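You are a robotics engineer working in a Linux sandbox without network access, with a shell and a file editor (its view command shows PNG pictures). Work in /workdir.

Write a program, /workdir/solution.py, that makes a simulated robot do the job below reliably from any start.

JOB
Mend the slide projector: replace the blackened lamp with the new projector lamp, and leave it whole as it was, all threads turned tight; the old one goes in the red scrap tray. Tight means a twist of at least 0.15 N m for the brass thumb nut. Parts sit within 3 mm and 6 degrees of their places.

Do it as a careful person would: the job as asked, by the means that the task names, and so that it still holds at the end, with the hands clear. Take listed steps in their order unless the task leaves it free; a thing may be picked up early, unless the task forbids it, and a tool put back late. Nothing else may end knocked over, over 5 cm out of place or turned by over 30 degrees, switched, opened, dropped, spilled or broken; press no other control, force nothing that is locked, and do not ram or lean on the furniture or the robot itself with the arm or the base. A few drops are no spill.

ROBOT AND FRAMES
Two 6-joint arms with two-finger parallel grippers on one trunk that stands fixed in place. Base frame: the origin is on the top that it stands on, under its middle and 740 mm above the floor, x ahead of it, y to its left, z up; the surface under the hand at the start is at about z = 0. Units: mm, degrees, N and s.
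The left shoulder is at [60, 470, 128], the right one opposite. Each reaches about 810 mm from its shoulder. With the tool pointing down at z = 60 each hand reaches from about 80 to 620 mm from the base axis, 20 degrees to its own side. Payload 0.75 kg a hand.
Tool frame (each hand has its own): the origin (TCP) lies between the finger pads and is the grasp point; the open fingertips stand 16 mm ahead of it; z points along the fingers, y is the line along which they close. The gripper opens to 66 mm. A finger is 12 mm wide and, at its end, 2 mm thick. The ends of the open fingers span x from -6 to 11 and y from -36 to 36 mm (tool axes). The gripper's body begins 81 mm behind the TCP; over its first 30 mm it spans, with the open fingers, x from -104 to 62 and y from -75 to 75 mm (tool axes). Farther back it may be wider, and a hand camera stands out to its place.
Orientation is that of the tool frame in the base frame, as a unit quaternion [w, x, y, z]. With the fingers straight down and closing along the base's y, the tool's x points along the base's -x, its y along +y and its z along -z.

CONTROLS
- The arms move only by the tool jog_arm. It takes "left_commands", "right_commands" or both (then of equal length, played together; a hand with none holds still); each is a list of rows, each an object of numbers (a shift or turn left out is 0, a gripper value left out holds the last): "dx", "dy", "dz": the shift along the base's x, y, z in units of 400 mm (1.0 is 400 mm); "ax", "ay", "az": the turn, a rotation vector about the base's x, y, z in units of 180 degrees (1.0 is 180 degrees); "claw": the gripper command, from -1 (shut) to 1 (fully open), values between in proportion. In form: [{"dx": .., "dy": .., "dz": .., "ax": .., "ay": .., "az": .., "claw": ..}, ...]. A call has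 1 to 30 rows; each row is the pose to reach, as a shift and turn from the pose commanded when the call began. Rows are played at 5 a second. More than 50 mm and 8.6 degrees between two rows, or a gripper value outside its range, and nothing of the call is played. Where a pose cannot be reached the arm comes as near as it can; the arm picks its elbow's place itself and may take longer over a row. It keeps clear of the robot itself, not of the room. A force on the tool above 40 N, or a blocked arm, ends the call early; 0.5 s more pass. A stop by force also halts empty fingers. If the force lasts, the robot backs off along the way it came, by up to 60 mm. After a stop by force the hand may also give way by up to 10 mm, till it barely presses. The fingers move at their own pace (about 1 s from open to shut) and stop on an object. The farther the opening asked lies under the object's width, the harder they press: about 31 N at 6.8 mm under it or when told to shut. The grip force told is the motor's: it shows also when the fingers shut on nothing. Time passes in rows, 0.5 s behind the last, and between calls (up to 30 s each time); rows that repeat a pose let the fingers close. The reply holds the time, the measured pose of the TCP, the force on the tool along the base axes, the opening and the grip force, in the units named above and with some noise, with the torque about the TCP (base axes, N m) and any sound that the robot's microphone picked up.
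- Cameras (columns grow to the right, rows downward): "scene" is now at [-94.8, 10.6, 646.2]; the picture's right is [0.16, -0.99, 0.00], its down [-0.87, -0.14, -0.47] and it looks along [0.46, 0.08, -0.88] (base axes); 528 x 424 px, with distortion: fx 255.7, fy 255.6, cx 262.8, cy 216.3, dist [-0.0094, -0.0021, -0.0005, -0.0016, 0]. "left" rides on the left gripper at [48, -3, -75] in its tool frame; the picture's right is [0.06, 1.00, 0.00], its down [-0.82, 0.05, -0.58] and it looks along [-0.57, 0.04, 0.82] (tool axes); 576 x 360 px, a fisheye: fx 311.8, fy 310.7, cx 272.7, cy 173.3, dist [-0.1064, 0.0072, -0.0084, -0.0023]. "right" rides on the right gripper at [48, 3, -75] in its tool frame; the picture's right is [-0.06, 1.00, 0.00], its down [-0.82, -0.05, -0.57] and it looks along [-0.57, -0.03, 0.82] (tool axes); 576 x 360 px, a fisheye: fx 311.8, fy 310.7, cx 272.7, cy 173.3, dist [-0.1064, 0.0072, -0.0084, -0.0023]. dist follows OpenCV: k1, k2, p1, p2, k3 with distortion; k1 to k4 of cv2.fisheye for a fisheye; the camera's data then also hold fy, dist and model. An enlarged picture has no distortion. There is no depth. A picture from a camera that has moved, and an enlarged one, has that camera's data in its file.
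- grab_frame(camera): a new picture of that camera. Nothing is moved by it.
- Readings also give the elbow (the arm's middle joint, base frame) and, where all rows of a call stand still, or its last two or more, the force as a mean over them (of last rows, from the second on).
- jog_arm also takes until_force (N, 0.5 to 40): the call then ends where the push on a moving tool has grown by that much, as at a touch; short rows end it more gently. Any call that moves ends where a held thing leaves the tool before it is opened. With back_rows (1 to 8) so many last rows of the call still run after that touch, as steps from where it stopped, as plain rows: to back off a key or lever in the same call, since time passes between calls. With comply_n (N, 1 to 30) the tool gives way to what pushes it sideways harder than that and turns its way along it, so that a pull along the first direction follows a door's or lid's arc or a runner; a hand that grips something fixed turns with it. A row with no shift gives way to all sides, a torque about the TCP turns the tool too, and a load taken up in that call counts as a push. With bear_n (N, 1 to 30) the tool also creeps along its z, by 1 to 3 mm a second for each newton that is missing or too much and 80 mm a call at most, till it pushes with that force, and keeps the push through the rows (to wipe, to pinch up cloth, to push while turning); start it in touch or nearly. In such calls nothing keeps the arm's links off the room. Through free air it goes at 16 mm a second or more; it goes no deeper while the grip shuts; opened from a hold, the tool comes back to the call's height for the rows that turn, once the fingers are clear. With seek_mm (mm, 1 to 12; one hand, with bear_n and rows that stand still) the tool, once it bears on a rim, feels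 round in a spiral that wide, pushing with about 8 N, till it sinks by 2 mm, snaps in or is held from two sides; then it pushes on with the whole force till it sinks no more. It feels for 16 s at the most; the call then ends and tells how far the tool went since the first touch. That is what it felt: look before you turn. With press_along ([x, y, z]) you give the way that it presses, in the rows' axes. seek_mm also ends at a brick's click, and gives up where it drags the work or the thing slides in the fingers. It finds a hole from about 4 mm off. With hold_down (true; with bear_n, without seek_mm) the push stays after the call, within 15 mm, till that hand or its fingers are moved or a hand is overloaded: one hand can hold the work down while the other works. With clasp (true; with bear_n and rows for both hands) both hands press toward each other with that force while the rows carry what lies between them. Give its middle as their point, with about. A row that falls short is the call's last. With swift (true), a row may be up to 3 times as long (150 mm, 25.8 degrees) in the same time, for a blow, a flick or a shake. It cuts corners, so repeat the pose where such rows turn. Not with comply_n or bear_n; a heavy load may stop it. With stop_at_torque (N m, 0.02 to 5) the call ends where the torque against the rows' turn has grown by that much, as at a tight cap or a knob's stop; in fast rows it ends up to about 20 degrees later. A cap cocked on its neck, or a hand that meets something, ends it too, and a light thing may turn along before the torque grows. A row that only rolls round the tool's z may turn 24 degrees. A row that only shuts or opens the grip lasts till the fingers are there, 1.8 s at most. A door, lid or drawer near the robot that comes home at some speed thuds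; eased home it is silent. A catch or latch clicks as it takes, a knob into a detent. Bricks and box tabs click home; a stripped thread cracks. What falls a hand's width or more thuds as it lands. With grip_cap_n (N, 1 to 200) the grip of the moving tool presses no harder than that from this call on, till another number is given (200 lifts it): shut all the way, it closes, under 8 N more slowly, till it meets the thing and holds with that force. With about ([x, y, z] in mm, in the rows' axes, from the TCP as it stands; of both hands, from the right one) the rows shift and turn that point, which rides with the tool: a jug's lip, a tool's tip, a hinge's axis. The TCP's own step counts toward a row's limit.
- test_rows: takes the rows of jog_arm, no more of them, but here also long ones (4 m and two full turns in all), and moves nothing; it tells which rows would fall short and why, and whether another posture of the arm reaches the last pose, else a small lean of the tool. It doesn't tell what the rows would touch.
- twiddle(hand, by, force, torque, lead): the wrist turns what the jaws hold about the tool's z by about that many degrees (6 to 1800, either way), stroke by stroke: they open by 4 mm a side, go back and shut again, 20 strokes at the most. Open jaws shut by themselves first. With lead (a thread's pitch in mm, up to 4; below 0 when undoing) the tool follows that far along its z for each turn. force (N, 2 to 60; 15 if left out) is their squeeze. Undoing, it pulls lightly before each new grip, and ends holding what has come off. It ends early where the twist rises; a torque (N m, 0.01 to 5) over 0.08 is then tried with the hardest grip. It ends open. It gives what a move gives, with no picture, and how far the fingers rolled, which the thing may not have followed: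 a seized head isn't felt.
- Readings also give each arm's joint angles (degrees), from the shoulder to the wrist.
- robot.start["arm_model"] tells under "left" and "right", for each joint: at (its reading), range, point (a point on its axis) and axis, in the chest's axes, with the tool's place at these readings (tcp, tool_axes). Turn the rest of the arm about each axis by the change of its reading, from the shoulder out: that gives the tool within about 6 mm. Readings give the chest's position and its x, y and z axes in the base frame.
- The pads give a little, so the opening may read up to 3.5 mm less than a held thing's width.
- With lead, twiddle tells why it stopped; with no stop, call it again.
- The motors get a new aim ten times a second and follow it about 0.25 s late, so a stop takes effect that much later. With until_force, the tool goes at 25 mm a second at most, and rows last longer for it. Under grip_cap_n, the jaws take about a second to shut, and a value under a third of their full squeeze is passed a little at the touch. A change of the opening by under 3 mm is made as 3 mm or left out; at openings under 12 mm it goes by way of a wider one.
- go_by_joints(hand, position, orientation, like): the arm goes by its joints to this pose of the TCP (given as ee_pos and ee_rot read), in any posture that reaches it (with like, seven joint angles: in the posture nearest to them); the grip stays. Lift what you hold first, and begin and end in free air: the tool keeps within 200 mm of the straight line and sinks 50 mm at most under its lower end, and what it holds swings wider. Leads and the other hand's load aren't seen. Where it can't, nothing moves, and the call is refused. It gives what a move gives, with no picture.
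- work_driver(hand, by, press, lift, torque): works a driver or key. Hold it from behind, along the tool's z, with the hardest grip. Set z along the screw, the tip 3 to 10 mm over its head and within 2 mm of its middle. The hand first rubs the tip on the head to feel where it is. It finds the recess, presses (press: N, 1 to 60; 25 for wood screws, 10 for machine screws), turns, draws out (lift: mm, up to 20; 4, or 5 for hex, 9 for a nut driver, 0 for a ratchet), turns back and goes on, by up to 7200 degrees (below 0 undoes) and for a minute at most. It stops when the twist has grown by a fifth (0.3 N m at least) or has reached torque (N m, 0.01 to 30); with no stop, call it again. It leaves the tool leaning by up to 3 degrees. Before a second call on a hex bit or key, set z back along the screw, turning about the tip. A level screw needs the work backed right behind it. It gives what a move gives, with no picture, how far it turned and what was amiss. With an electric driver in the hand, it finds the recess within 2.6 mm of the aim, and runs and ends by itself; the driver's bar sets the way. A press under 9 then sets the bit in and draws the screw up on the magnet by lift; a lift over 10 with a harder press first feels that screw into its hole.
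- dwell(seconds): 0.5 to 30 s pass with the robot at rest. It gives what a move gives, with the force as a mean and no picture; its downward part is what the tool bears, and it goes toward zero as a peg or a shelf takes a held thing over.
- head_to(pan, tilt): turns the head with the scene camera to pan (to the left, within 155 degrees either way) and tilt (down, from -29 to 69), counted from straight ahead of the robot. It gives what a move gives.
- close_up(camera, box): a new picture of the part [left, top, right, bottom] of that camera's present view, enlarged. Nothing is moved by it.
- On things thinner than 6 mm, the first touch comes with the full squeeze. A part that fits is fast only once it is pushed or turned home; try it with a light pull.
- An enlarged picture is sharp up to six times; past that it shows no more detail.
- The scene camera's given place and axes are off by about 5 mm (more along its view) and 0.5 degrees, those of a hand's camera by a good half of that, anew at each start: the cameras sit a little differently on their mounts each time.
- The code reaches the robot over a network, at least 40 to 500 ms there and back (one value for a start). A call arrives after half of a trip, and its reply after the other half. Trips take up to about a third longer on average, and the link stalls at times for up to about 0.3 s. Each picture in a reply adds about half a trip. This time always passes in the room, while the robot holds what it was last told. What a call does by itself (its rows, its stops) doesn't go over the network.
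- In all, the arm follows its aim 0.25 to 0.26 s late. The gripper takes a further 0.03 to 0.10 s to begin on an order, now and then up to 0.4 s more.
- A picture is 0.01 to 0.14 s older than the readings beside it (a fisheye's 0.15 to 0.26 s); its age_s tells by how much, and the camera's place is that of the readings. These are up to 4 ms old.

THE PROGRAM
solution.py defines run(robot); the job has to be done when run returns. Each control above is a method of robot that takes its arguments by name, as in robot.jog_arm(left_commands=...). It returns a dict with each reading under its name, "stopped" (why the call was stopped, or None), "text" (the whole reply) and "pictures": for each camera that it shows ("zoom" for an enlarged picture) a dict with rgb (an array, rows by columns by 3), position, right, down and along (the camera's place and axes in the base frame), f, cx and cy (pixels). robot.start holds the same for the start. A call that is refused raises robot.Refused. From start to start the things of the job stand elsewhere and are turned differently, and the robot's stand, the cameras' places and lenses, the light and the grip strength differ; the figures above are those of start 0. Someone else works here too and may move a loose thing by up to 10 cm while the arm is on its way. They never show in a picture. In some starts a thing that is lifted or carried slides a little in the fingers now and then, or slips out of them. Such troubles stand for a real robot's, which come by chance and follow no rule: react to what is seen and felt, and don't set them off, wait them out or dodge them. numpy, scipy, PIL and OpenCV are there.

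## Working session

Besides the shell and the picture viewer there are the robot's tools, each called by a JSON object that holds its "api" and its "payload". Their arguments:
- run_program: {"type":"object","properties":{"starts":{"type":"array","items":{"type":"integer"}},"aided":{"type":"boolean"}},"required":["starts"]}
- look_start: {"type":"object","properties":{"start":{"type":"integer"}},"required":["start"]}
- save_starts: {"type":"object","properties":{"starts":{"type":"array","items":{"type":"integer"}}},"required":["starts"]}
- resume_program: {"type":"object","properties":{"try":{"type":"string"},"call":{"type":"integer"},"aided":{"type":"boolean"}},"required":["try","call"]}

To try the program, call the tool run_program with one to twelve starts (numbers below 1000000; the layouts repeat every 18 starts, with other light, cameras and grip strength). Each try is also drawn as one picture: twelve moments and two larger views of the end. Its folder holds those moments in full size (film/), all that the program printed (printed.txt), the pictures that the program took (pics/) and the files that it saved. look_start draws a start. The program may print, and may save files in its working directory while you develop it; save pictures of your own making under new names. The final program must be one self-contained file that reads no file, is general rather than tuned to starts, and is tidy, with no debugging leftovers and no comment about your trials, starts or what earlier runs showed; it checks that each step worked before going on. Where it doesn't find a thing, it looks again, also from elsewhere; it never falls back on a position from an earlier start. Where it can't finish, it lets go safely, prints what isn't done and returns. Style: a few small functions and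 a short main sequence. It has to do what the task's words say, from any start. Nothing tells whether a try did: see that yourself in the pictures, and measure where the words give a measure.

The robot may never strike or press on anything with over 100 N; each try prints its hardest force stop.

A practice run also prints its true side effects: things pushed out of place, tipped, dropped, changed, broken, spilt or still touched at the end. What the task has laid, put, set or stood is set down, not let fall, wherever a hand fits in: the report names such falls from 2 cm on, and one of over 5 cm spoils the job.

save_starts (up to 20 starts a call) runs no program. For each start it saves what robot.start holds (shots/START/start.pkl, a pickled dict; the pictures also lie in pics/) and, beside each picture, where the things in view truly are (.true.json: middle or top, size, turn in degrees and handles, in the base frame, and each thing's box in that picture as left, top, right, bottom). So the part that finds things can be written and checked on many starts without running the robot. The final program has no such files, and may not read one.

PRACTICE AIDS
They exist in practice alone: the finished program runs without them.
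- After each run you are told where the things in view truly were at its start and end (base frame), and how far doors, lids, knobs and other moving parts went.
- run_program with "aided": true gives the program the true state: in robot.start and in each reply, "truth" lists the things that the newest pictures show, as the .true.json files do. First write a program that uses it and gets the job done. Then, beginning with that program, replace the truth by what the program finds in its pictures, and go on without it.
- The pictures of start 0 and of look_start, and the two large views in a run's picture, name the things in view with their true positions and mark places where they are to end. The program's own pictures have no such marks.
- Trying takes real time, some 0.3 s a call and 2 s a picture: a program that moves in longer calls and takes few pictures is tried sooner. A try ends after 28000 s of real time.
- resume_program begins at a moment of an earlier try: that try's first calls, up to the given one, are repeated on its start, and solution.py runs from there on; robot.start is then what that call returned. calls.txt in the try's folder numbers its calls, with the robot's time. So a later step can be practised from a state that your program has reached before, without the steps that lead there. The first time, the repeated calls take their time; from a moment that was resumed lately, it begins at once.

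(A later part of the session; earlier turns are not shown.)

```bash
cd /workdir && awk '/STEP 3/,/STEP 4/' runs/034_start1006/log.txt | cut -c1-230 | head -75
```

```text
===== STEP 3 take_off ['hood'] t 239.6 cpu 8
240.9 r jaws<grip<pick B[ 100.  -158.9   69.2] ln[0.9 2.5] j6 160 lag[-0.8  7.1 10.4  0.2] F[0.3, 0.5, -3.5] Mz0.04 w38.4/0.1  
242.1 r swing<swing<reach B[  97.9 -179.2  142.1] ln[1.2 3.2] j6 160 lag F[0.1, -0.2, -3.1] Mz-0.03 w38.4/0.0  
244.2 r swing<swing<reach P[ 14.1  -0.5 238.6] ln[-11.8  -0.2] j6 58 lag F[-3.1, -8.0, -4.1] Mz0.02 w38.4/0.0  
  FIT24 r sight<measure<grip 0.91 n662 0.1s cam [-1.1 -1.   0.8 -0.   0.2 -0.7] | hood 0.99 [-0.3  0.3  0.1  0.2  0.1 -0.1]
245.4 r jaws<grip<pick P[ 14.1   0.3 238.1] ln[-11.7  -0.1] j6 58 lag[ 1.7  2.1  9.1 -0.5] F[-2.4, -7.9, -3.4] Mz0.04 w38.4/0.1  
246.7 r go<reach<grip P[  5.6   0.  204.2] ln[-11.8  -0.1] j6 57 lag[-2.3  0.5  4.   0. ] F[1.3, 1.5, 3.3] Mz0.02 w38.4/0.0  
  FIT25 r sight<measure<grip 0.89 n628 0.1s cam [-0.3  1.4 -1.6 -0.3 -0.  -0. ] | hood 0.97 [ 0.   0.1 -0.1 -0.   0.  -0.1]
247.8 r go<settle<grip P[  5.2  -0.2 205.1] ln[-12.   -0.3] j6 57 lag[-1.6  1.  20.8 -0. ] F[0.0, -0.1, -3.4] Mz0.05 w38.4/0.0  
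248.9 r go<feel<grip P[  4.9  -0.  196.9] ln[-12.    0.3] j6 58 lag[-2.5 -0.6 13.6  0.6] F[3.7, 7.6, 2.6] Mz-0.08 w38.4/0.1  
250.1 r go<feel<grip P[  2.7   0.2 186.7] ln[-11.9   0.3] j6 57 lag[-2.6  1.1  3.3  0.6] F[1.1, 0.7, 3.4] Mz-0.02 w38.4/0.0  
251.0 r go<feel<grip P[  2.4   0.7 183.5] ln[-12.    0.3] j6 58 lag[-3.8  1.8 -0.8  0.6] F[1.6, 1.2, 12.3] Mz0.01 w38.6/1.6  
PRINT Trouble: the fingers met something at the hood grip<pick<take_off
253.2 r jaws<back_off<recover P[  2.3   1.1 183.7] ln[-12.1   0.5] j6 58 lag[-4.1  1.4 -1.   0.7] F[0.8, 0.5, 0.2] Mz0.03 w48.3/0.1  
255.1 r go<back_off<recover P[  9.6   0.6 219.1] ln[-12.    0.3] j6 57 lag[ 1.8 -0.  19.5 -0.7] F[-1.2, -0.6, -3.1] Mz0.08 w48.3/0.1  
256.4 r jaws<grip<pick P[ 10.1   1.3 221.4] ln[-12.3   0.9] j6 57 lag[ 0.9 -0.2 17.3 -0.5] F[1.5, 4.6, 0.2] Mz0.07 w38.4/0.1  
257.2 r go<reach<grip P[ 13.8  -0.  237.9] ln[-12.    0.3] j6 57 lag[ 1.8  2.1  9.7 -0.5] F[-3.1, -6.8, -3.5] Mz0.05 w38.4/0.0  
  FIT26 r sight<measure<grip 0.89 n620 0.1s cam [-1.   0.1  1.3  0.4  0.2 -0.1] | hood 0.98 [ 0.9 -1.7  1.3 -0.7 -0.2  0.3]
258.4 r jaws<grip<pick P[ 14.1   0.4 237.5] ln[-11.9   0.2] j6 57 lag[ 1.7  2.2  9.5 -0.5] F[-2.8, -7.8, -3.7] Mz0.04 w38.4/0.0  
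259.6 r go<reach<grip P[  7.7  -0.  206.4] ln[-11.5  -0. ] j6 57 lag[-2.1  1.4  2.9  0.6] F[1.0, 1.7, 2.8] Mz-0.06 w38.4/0.1  
  FIT27 r sight<measure<grip 0.90 n658 0.1s cam [ 0.8  0.4  0.3 -0.  -0.4  0.2] | hood 0.99 [-1.   1.6 -1.4  0.6 -0.  -0.6]
260.8 r go<settle<grip P[  6.3  -0.5 205.3] ln[-11.8   0.2] j6 57 lag[-3.1 -0.6 14.3  0.1] F[3.9, 7.4, 2.7] Mz0.05 w38.4/0.1  
262.1 r go<feel<grip P[  4.5  -0.6 196.1] ln[-11.9   0.4] j6 57 lag[-2.6  1.8  3.4  0.4] F[0.1, 0.3, 3.0] Mz-0.07 w38.4/0.0  
262.9 r go<feel<grip P[  2.5  -0.8 187.2] ln[-11.8   0.3] j6 58 lag[-2.3  2.   3.5 -0.2] F[-0.3, 0.9, 2.2] Mz0.08 w38.4/0.0  
263.7 r go<feel<grip P[  1.7  -0.1 183. ] ln[-12.    0.4] j6 58 lag[-3.3  2.3 -0.2  0. ] F[2.1, -0.1, 11.5] Mz0.14 w38.8/0.9  
PRINT Trouble: the fingers met something at the hood grip<pick<take_off
265.6 r jaws<back_off<recover P[  1.6   0.5 183.3] ln[-12.1   0.6] j6 58 lag[-3.7  1.8 -0.4  0. ] F[0.8, 0.7, 0.5] Mz0.05 w48.5/0.0  
267.4 r go<back_off<recover P[  9.6  -0.1 217.6] ln[-12.    0.4] j6 57 lag[ 1.4  0.6 20.5 -0.5] F[0.3, 0.5, -3.2] Mz0.05 w48.5/0.0  
268.5 r jaws<grip<pick P[  9.5   0.3 220.5] ln[-12.2   0.9] j6 57 lag[ 1.1  0.2 17.6 -0.4] F[1.4, 2.5, -1.9] Mz0.05 w37.6/0.1  
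269.3 r go<reach<grip P[ 13.2  -0.6 238.1] ln[-12.    0.4] j6 57 lag[ 1.8  2.4  9.6 -0.4] F[-2.5, -7.2, -4.3] Mz0.04 w37.6/0.1  
  FIT28 r sight<measure<grip 0.89 n613 0.1s cam [-0.6  0.2  0.9  0.5  0.4 -0.3] | hood 0.95 [ 0.9 -1.9  1.4 -0.8 -0.   0.6]
270.5 r jaws<grip<pick P[ 13.4  -0.6 238. ] ln[-11.9   0.2] j6 57 lag[ 1.8  2.4  9.1 -0.5] F[-3.0, -7.7, -3.2] Mz0.07 w37.6/0.1  
271.7 r go<reach<grip P[  7.6   0.9 206.6] ln[-11.3  -0.3] j6 58 lag[-2.9  1.   2.9  0.5] F[0.6, 0.8, 3.9] Mz-0.04 w37.6/0.0  
  FIT29 r sight<measure<grip 0.89 n658 0.1s cam [ 0.7  0.   0.1  0.  -0.2  0.1] | hood 0.99 [-1.   1.8 -1.5  0.7 -0.1 -0.6]
272.9 r go<settle<grip P[  6.1   0.1 205.2] ln[-11.8   0.3] j6 57 lag[-3.8 -0.9 14.4 -0. ] F[2.6, 8.1, 2.3] Mz0.07 w37.6/0.1  
274.1 r go<feel<grip P[  3.6  -0.5 195.7] ln[-11.6   0.3] j6 57 lag[-2.5  1.1  3.6  0.1] F[0.4, 0.6, 2.4] Mz0.05 w37.6/0.0  
274.9 r go<feel<grip P[  2.2  -0.8 187.2] ln[-11.5   0.1] j6 57 lag[-2.6  1.7  3.3  0.7] F[1.1, 1.4, 2.0] Mz-0.04 w37.6/0.0  
275.8 r go<feel<grip P[  0.5  -0.2 182.3] ln[-11.7   0.1] j6 57 lag[-3.   1.3  0.4  0.7] F[2.7, 2.7, 10.2] Mz0.05 w38.0/1.1  
276.6 r go<settle<grip P[  0.4  -0.2 182.2] ln[-11.7   0.1] j6 57 lag[-3.   1.2  0.8  0.7] F[1.2, 0.8, 12.0] Mz0.0 w38.0/0.6  
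277.9 r jaws<grasp<grip P[ -0.9  -0.8 182.6] ln[-12.2   0.4] j6 57 lag[-1.6  0.6  0.4  0.7] F[2.3, 3.3, 10.9] Mz-0.01 w23.8/32.7  
278.7 r jaws<grasp<grip P[ -1.   -0.9 182.6] ln[-12.2   0.4] j6 57 lag[-1.5  0.6  0.4  0.7] F[1.2, 3.4, 10.8] Mz-0.02 w23.8/33.0  
281.7 r go<lift_out<pick P[ -1.2  -1.2 191. ] ln[-12.    0.6] j6 57 lag[-1.1  2.5 26.6 -0.1] F[0.6, -0.9, -8.2] Mz0.04 w23.8/33.3  
285.8 r go<lift_out<pick P[ -1.   -0.6 333.8] ln[-12.1   0.4] j6 50 lag[ 0.3 -2.1 13.4 -0.1] F[-3.8, -10.8, -12.3] Mz0.04 w23.8/33.0  
  FIT30 r look<lift_out<pick 0.93 n345 0.1s  | hood 0.97 [-2.9 -0.1 -0.9 -0.3 -0.1 -0.1]
   -> hood [156.5 -13.8 258.8] axis [-0.    0.01  1.  ] yaw -49 inhand [  1.4  -0.5 131.3] [-0.21  0.01 -0.98] err [-1.5 -1.2  0.2] tilt [0]
287.3 r swing<swing<put P[ 41.2 -59.2 422.8] ln[-14.2   5.7] j6 50 lag F[0.1, -1.0, -8.3] Mz-0.07 w23.8/32.9  
289.6 r swing<swing<put B[ -64.  -211.1  261.6] ln[-12.1   3.1] j6 60 lag F[-1.4, 4.4, -0.7] Mz-0.06 w23.8/33.0  
290.7 r swing<swing<put B[ -78.8 -162.4  191.9] ln[-11.6   2.9] j6 60 lag F[-0.7, -0.5, -0.3] Mz-0.02 w23.8/33.2  
  FIT31 r look<put<park 0.94 n340 0.0s  | hood 0.98 [ 0.9 -0.1  3.5  0.2  0.5  0.1]
   -> hood [ -77.8 -161.4  112.8] axis [-0.02  0.    1.  ] yaw -13 inhand [  1.3  -0.6 134.9] [-0.22  0.01 -0.97] err [-1.2 -2.6 -1.8] tilt [1]
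292.2 r go<put<park B[ -77.3 -160.5  163.9] ln[-11.9   3.2] j6 62 lag[-0.4  1.7  4.4 -0.2] F[-0.5, 0.7, -1.8] Mz-0.08 w23.8/33.0  
293.2 r go<feel<put B[ -77.8 -160.9  160.8] ln[-12.1   3.3] j6 62 lag[-0.1  1.8  4.9 -0.4] F[-1.9, 0.6, -0.9] Mz-0.02 w23.8/32.9  
294.3 r go<feel<put B[ -77.8 -160.8  158. ] ln[-12.1   3.1] j6 62 lag[ 0.   1.8  4.8 -0.4] F[-1.6, 1.0, -0.8] Mz0.02 w23.8/32.9  
295.1 r go<feel<put B[ -78.3 -161.3  155.9] ln[-12.4   3.1] j6 62 lag[0.5 2.3 5.3 0.1] F[-0.9, 1.1, -2.0] Mz-0.03 w23.8/32.9  
296.1 r go<feel<put B[ -77.4 -160.8  153.3] ln[-12.3   3.2] j6 62 lag[0.2 2.  4.3 0.1] F[-1.4, -0.5, -0.9] Mz-0.05 w23.8/33.3  
297.2 r go<feel<put B[ -77.3 -160.4  152.8] ln[-12.2   3.3] j6 62 lag[-2.7  0.4  2.3  0.4] F[1.2, 0.6, 3.8] Mz0.07 w23.8/32.5  
298.0 r go<feel<put B[ -77.3 -160.   152.6] ln[-12.2   3.4] j6 62 lag[-3.4 -0.2  0.2  0.5] F[2.6, 0.6, 10.4] Mz0.02 w23.8/33.4  
298.8 r go<put<park B[ -77.4 -160.   152.6] ln[-12.3   3.4] j6 62 lag[-2.8  1.1  3.4  0.5] F[0.7, 0.9, 8.3] Mz0.01 w23.8/32.6  
300.7 r jaws<let_go<put B[ -77.3 -160.   152.6] ln[-12.3   3.4] j6 62 lag[-2.9  1.1  3.4  0.5] F[-0.1, 1.3, -0.9] Mz0.01 w37.6/0.1  
302.4 r go<let_go<put B[ -68.2 -163.8  190.4] ln[-12.1   3.4] j6 62 lag[ 0.4  3.8 13.2 -0.7] F[-0.4, -0.1, -3.5] Mz0.0 w37.6/0.0  
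  FIT32 r look<check<park 0.96 n368 0.0s  | hood 0.99 [ 3.2 -1.2  0.  -0.4 -0.1  0. ]
   -> hood [ -76.4 -159.5   74.4] axis [-0.  0.  1.] yaw -13 err [-1.6 -2.5 -1.4] tilt [0]
CHECKPOINT 3 calls 200 True
===== STEP 4 take_off ['heat baffle'] t 302.4 cpu 9
```

```bash
cd /workdir && awk '/STEP 9/,/STEP 10/' runs/034_start8002/log.txt | cut -c1-250 | head -80
```

```text
===== STEP 9 put_on ['heat baffle'] t 567.1 cpu 36
569.5 r jaws<grip<pick P[  4.    4.9 168. ] ln[ 0.1 -0.2] j6 62 lag[ 1.4  2.9 13.5 -0. ] F[-0.9, -1.7, -3.1] Mz-0.03 w26.2/0.1  
570.8 r swing<swing<reach P[-43.3   1.5 248.9] ln[ 0.3 -0.2] j6 62 lag F[0.0, -0.2, -2.6] Mz0.08 w26.2/0.0  
573.3 r swing<swing<reach B[ 396.3 -550.3  161.7] ln[ 0.1 -0.7] j6 82 lag F[2.0, 0.0, 3.9] Mz-0.06 w26.2/0.0  
574.5 r swing<swing<reach B[ 421.7 -556.3   79.8] ln[ 0.  -0.8] j6 82 lag F[1.1, -0.5, 2.2] Mz-0.01 w26.2/0.1  
  FIT65 r look<measure<grip 0.99 n723 0.1s  | heat baffle 1.00 [ 0.4 -0.2 -2.1  0.1 -0.  -0. ]
   -> heat baffle [ 420.9 -559.3    6.8] axis [0.   0.01 1.  ] yaw 72 err [-0.9  1.3  2.2] tilt [0]
575.8 r jaws<grip<pick B[ 421.6 -556.3   78.9] ln[-0.  -0.7] j6 82 lag[1.3 1.1 2.1 0.1] F[0.7, -1.2, 2.0] Mz-0.09 w26.2/0.1  
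577.1 r go<reach<grip B[ 421.9 -555.9   42.7] ln[ 0.1 -0.7] j6 82 lag[1.4 0.5 1.8 0.2] F[0.8, 0.0, 2.6] Mz-0.06 w26.2/0.2  
  FIT66 r look<measure<grip 0.96 n647 0.1s  | heat baffle 0.97 [-0.3 -0.1  1.9 -0.  -0.1 -0.1]
   -> heat baffle [ 420.7 -559.3    8.7] axis [-0.    0.01  1.  ] yaw 72 err [-0.7  1.3  0.3] tilt [0]
578.5 r go<settle<grip B[ 419.6 -555.7   42.8] ln[-0.6 -0.6] j6 82 lag[ 3.1 -2.2 10.4 -0.5] F[3.5, -1.6, -2.6] Mz0.1 w26.2/0.0  
579.4 r go<settle<grip B[ 421.5 -556.3   43. ] ln[ 0.1 -0.7] j6 82 lag[ 8.1 -3.2 14.8  0.3] F[-0.5, 0.3, -2.7] Mz-0.09 w26.2/0.0  
580.7 r go<feel<grip B[ 422.2 -556.6   33.8] ln[-0.1 -0.7] j6 82 lag[ 0.3 -1.6  2.6  0.1] F[0.5, -0.9, 2.4] Mz0.04 w26.2/0.1  
581.8 r go<feel<grip B[ 422.4 -556.7   25.3] ln[-0.  -0.6] j6 82 lag[ 0.1 -1.6  2.  -0.5] F[1.3, -1.1, 2.7] Mz0.04 w26.2/0.1  
582.7 r go<feel<grip B[ 421.5 -556.4   18.6] ln[-0.  -0.7] j6 82 lag[ 1.1 -2.   2.3 -0.4] F[1.5, 0.7, 2.5] Mz0.01 w26.2/0.1  
583.9 r jaws<grasp<grip B[ 421.5 -556.4   18.3] ln[ 0.1 -0.7] j6 82 lag[ 1.1 -2.   2.6 -0.4] F[1.3, 0.1, 4.5] Mz0.13 w11.3/33.0  
584.8 r jaws<grasp<grip B[ 421.5 -556.4   18.3] ln[ 0.1 -0.7] j6 82 lag[ 1.1 -2.   2.6 -0.2] F[2.0, 0.4, 5.5] Mz0.09 w11.3/32.8  
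587.1 r go<lift_out<pick B[ 421.1 -556.5   25.7] ln[-0.5 -0.6] j6 82 lag[ 8.3 -3.  15.3 -0.3] F[-0.3, 0.5, -5.6] Mz0.09 w11.3/33.6  
588.4 r go<lift_out<pick B[ 421.  -556.6   47. ] ln[-0.3 -0.5] j6 82 lag[ 7.8 -2.7 15.3 -0.1] F[0.1, -0.2, -4.9] Mz0.01 w11.3/32.8  
  FIT67 r look<lift_out<pick 0.98 n478 0.1s  | heat baffle 0.99 [ 0.9  0.3  0.   0.1 -0.2  0.3]
   -> heat baffle [ 419.5 -559.1   37. ] axis [0.01 0.01 1.  ] yaw 72 inhand [ 1.3 -0.3  2.4] [-0.  0. -1.] err [-0.5  1.1 -0. ] tilt [0]
590.1 r swing<swing<lower_in B[ 402.6 -551.9  128.3] ln[-0.7 -0.4] j6 82 lag F[-0.1, -0.6, -4.0] Mz-0.01 w11.3/32.9  
592.6 r swing<swing<lower_in P[-53.5  -3.1 284.7] ln[-0.2  0.1] j6 -6 lag F[0.8, 1.0, -4.4] Mz0.03 w11.3/33.2  
593.8 r swing<swing<lower_in P[  3.5   0.6 204.6] ln[0.  0.1] j6 -6 lag F[0.5, 1.0, 1.9] Mz-0.05 w11.3/33.4  
  FIT68 r look<lower_in<seat 0.98 n474 0.1s  | heat baffle 1.00 [ 0.   0.  -0.1  0.3 -0.1 -0. ]
   -> heat baffle [ 167.7 -127.4  193.9] axis [-0. -0.  1.] yaw 69 inhand [ 1.3 -0.3  2.4] [-0.    0.01 -1.  ] err [-2.7 -0.6  0.1] tilt [1]
595.0 r go<lower_in<seat P[  4.1  -0.5 198.5] ln[-0.4  0.6] j6 -6 lag[0.4 0.1 3.7 0.2] F[0.3, 0.1, 0.9] Mz-0.03 w11.3/33.0  
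  FIT69 r sight<lower_in<seat 0.96 n910 0.2s cam [ 0.3  1.3 -0.4  0.2 -0.1 -0.1] | heat baffle 1.00 [-0.1 -0.   0.1 -0.2  0.1  0.1]
596.4 r go<settle<lower_in P[  3.8  -0.7 194.9] ln[-0.3  0.1] j6 -6 lag[-2.2 -0.3 10.4  0.1] F[2.8, 5.9, 1.1] Mz0.04 w11.3/33.4  
597.4 r go<feel<lower_in P[  3.4  -0.6 193.4] ln[-0.1  0.1] j6 -6 lag[-2.2  0.2  8.5  0.7] F[1.8, 5.1, -0.1] Mz-0.02 w11.3/32.6  
598.9 r go<feel<lower_in P[  3.6  -0.2 187.9] ln[-0.3  0.1] j6 -6 lag[-1.4  1.3  3.4  0. ] F[0.5, -0.8, 1.5] Mz0.06 w11.3/33.3  
599.8 r go<feel<lower_in P[  3.6  -0.1 186.6] ln[-0.3  0.1] j6 -6 lag[-1.3  1.1  2.9  0. ] F[0.6, 0.8, 1.0] Mz0.04 w11.3/32.9  
601.5 r go<seat<put_on P[  4.4   0.2 179.8] ln[1.8 0.2] j6 -6 lag[ -1.    0.4 -15.2   0.2] F[-0.5, -3.3, 31.0] Mz0.05 w11.3/32.0  
604.0 r go<feel<seat P[  4.6   0.3 179.6] ln[0.4 0. ] j6 -6 lag[ 2.4  2.7  4.9 -0.2] F[-1.9, -3.4, 1.7] Mz-0.16 w11.3/33.4  
605.5 r go<feel<seat P[  4.6   0.3 179.6] ln[0.5 0.1] j6 -6 lag[ 0.8 -0.4 -2.5 -0.7] F[0.0, 0.8, 13.3] Mz0.08 w11.3/32.4  
606.4 r go<seat<put_on P[  4.6   0.2 179.6] ln[0.5 0.1] j6 -6 lag[ 0.4  0.6  1.9 -0.4] F[1.0, 3.1, 8.0] Mz0.03 w11.3/33.2  
607.5 r jaws<let_go<seat P[  4.3   0.4 178.1] ln[0.4 0.2] j6 -6 lag[ 0.7  0.8  3.4 -0.3] F[-1.2, -0.1, 1.3] Mz0.09 w25.4/0.0  
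609.2 r go<let_go<seat P[  5.6  -0.  220.1] ln[0.5 0.3] j6 -6 lag[-0.  -0.3 13.  -0.2] F[0.3, 0.2, -2.8] Mz0.07 w25.4/0.0  
  FIT70 r sight<misfit<misfit 0.71 n834 0.2s cam [ 0.5 -0.1  0.3 -0.1 -0.1 -0.1] | heat baffle 0.69 [  0.1  -1.1 -14.2   3.7   2.6  -0.3]
MISFIT heat baffle [8.1 4.9] [ 0.44  0.61  8.16  3.74 -3.09 -0.11] err [-1.4  0.2 -8.6] tilt [0]
PRINT Trouble: the heat baffle does not sit right put_on
610.7 r jaws<back_off<recover P[  5.    0.1 222.5] ln[0.5 0.3] j6 -6 lag[ 0.3  0.4 10.5 -0.2] F[-0.7, -1.0, -3.5] Mz-0.02 w35.4/0.1  
612.3 r go<back_off<recover P[  5.4   0.1 257.8] ln[0.3 0.2] j6 -6 lag[0.7 1.5 7.1 0.1] F[-1.6, -6.4, -3.9] Mz0.05 w35.4/0.1  
613.4 r jaws<grip<pick P[  5.9   0.4 258.3] ln[0.5 0.3] j6 -6 lag[0.8 0.9 6.6 0.1] F[-0.2, -0.3, -1.4] Mz0.04 w26.2/0.0  
614.7 r go<reach<grip P[ -0.3  -3.6 227.9] ln[3.  3.5] j6 -3 lag[ 0.1 -2.9  7.5 -0.1] F[1.7, 6.3, 2.7] Mz-0.03 w26.2/0.1  
  FIT71 r sight<measure<grip 0.97 n1009 0.2s cam [ 0.5  0.2 -0.9 -0.  -0.1 -0.1] | heat baffle 1.00 [ 0.7  0.3 -8.3 -4.4 -2.3 -0.2]
616.1 r jaws<grip<pick P[ -0.6  -3.5 228.2] ln[3.1 3.6] j6 -3 lag[ 0.2 -2.8  7.7 -0.1] F[1.9, 6.4, 3.3] Mz-0.01 w26.2/0.1  
617.6 r go<reach<grip P[  3.3   0.5 185.1] ln[-0.1 -0. ] j6 -6 lag[-0.7  0.6  0.6 -0.2] F[0.5, 1.8, 2.6] Mz0.05 w26.2/0.0  
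  FIT72 r sight<measure<grip 0.95 n792 0.1s cam [ 0.6 -0.2 -0.3 -0.  -0.   0.1] | heat baffle 1.00 [-0.   0.  -0.2 -0.1 -0.2 -0.1]
618.9 r go<settle<grip P[  3.2   0.7 184.4] ln[-0.1 -0. ] j6 -6 lag[ 0.1  0.5  1.5 -0.3] F[1.1, 0.0, 1.9] Mz0.08 w26.2/0.0  
619.8 r go<settle<grip P[  3.4  -0.5 183.9] ln[-0.1 -0.4] j6 -7 lag[-0.7  0.6  1.2  0.2] F[1.2, 0.9, 1.7] Mz0.06 w26.2/0.0  
620.7 r go<feel<grip P[  2.7  -0.5 174.7] ln[ 0.  -0.4] j6 -7 lag[-1.1  1.3  1.9  0.6] F[0.5, 1.2, 2.4] Mz-0.09 w26.2/0.1  
621.8 r go<feel<grip P[  2.2  -0.5 166.6] ln[ 0.  -0.4] j6 -6 lag[0.8 1.2 1.  0. ] F[-0.2, 0.4, 2.1] Mz0.04 w26.2/0.0  
622.7 r go<feel<grip P[  3.1  -0.3 158.1] ln[ 0.1 -0.5] j6 -7 lag[ 0.7  0.4  0.6 -0.4] F[1.1, 1.2, 3.0] Mz0.09 w26.2/0.1  
624.0 r jaws<grasp<grip P[  2.1  -0.5 156.7] ln[-0.3 -0.5] j6 -7 lag[ 0.9  1.3  2.  -0.2] F[0.3, -1.5, 2.4] Mz0.08 w11.3/33.5  
624.9 r jaws<grasp<grip P[  2.2  -0.5 156.7] ln[-0.4 -0.4] j6 -7 lag[ 0.9  1.3  2.  -0.2] F[0.4, -2.1, 3.1] Mz0.07 w11.3/32.9  
627.1 r go<lift_out<pick P[  2.3  -0.1 165. ] ln[-0.3 -0.3] j6 -7 lag[ 1.6  2.7 15.  -0.1] F[0.0, -0.3, -5.3] Mz-0.02 w11.3/33.1  
628.9 r go<lift_out<pick P[  2.1  -1.4 202.9] ln[-0.4 -0.5] j6 -7 lag[ 0.8  1.7 15.2 -0.2] F[-1.2, 0.2, -4.5] Mz-0.02 w11.3/32.6  
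  FIT73 r look<lift_out<pick 0.88 n457 0.1s  | heat baffle 0.93 [-0.   0.2 -0.1  0.   0.6  0.3]
   -> heat baffle [ 170.5 -127.1  193.7] axis [-0.    0.01  1.  ] yaw 68 inhand [-1.  -0.3  2.2] [ 0.01 -0.   -1.  ] err [-2.5 -0.9 -0.7] tilt [0]
630.2 r swing<swing<lower_in P[  3.6  -1.1 203.3] ln[ 0.1 -0.5] j6 -6 lag F[1.3, 5.7, 0.7] Mz-0.07 w11.3/32.7  
  FIT74 r look<lower_in<seat 0.89 n455 0.1s  | heat baffle 0.94 [ 0.  -0.  -0.1  0.1 -0.   0. ]
   -> heat baffle [ 170.5 -125.6  193.9] axis [-0.    0.01  1.  ] yaw 69 inhand [-0.9 -0.3  2.1] [ 0.01  0.   -1.  ] err [-2.5 -1.4 -0.9] tilt [0]
631.4 r go<lower_in<seat P[  0.8   0.6 197.8] ln[0.2 0.2] j6 -6 lag[-0.3 -0.4  9.8  0.5] F[1.5, 6.8, 0.6] Mz-0.04 w11.3/32.6  
  FIT75 r sight<lower_in<seat 0.86 n880 0.2s cam [-0.   0.6  1.   0.3 -0.1 -0. ] | heat baffle 0.94 [ 0.1  0.   0.  -0.2  0.1  0. ]
632.8 r go<settle<lower_in P[  1.7   0.2 195. ] ln[ 0.6 -0. ] j6 -6 lag[-1.3 -0.6  9.8  0.5] F[2.0, 6.0, 0.4] Mz-0.06 w11.3/33.4  
634.2 r go<feel<lower_in P[  2.3   0.8 191.8] ln[ 0.4 -0.3] j6 -6 lag[-0.3 -0.1  2.4 -0.2] F[0.8, 0.8, 3.0] Mz0.04 w11.3/32.7  
635.3 r go<feel<lower_in P[  1.3   0.6 189.1] ln[ 0.3 -0.2] j6 -6 lag[ 1.5 -1.1  9.6 -0.5] F[2.0, 7.1, 0.7] Mz0.07 w11.3/33.1  
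636.2 r go<feel<lower_in P[  1.3  -0.2 187.4] ln[ 0.7 -0.2] j6 -6 lag[ 0.7 -0.7  8.6 -0.3] F[1.6, 5.6, 0.2] Mz0.03 w11.3/33.5  
638.3 r go<seat<put_on P[  0.9  -0.4 161.9] ln[ 0.6 -0.2] j6 -6 lag[ 1.1  1.2  2.2 -0.1] F[-0.5, 0.8, 1.5] Mz-0.04 w11.3/32.7  
639.4 r go<feel<seat P[  1.4  -0.4 158.1] ln[ 0.3 -0.1] j6 -6 lag[ 0.9  0.7  3.5 -0.6] F[0.0, 0.2, 2.6] Mz0.07 w11.3/33.5  
640.3 r go<feel<seat P[  1.2  -0.6 156.4] ln[ 0.3 -0.1] j6 -6 lag[ 0.7  1.   3.3 -0.5] F[-0.5, 1.4, 3.2] Mz0.04 w11.3/33.4  
641.4 r go<feel<seat P[  1.2  -0.6 156.4] ln[ 0.4 -0.2] j6 -6 lag[ 0.5  1.2  0.2 -0.4] F[0.5, 0.1, 10.1] Mz0.07 w11.3/33.1  
642.5 r go<feel<seat P[  1.2  -0.6 156.4] ln[ 0.7 -0.3] j6 -6 lag[ 0.3  1.2 -2.3 -0.4] F[0.8, -0.3, 13.1] Mz0.08 w11.3/33.1  
643.4 r go<seat<put_on P[  1.3  -0.5 156.4] ln[ 0.7 -0.2] j6 -6 lag[ 0.6  0.6  1.7 -0.2] F[-0.4, -1.8, 6.5] Mz0.08 w11.3/33.3  
644.9 r jaws<let_go<seat P[  0.2  -0.6 156.6] ln[ 0.6 -0.2] j6 -6 lag[ 0.9  1.6  1.5 -0.2] F[-1.0, -2.6, -1.2] Mz0.0 w25.4/0.1  
646.6 r go<let_go<seat P[ -0.8  -0.9 197.9] ln[ 0.8 -0.3] j6 -6 lag[ 0.8  2.7 13.4 -0.2] F[-0.9, -0.4, -2.9] Mz0.01 w25.4/0.1  
  FIT76 r sight<misfit<misfit 0.95 n875 0.2s cam [ 0.  -0.7  0.3 -0.1 -0.1 -0. ] | heat baffle 1.00 [-0.5 -0.3  0.1 -0.5 -0.   0.1]
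MISFIT heat baffle [0.8 0.3] [-0.7   0.11 -0.41 -0.19  0.16  0.22] err [-2.4 -0.4 -0.1] tilt [0]
```

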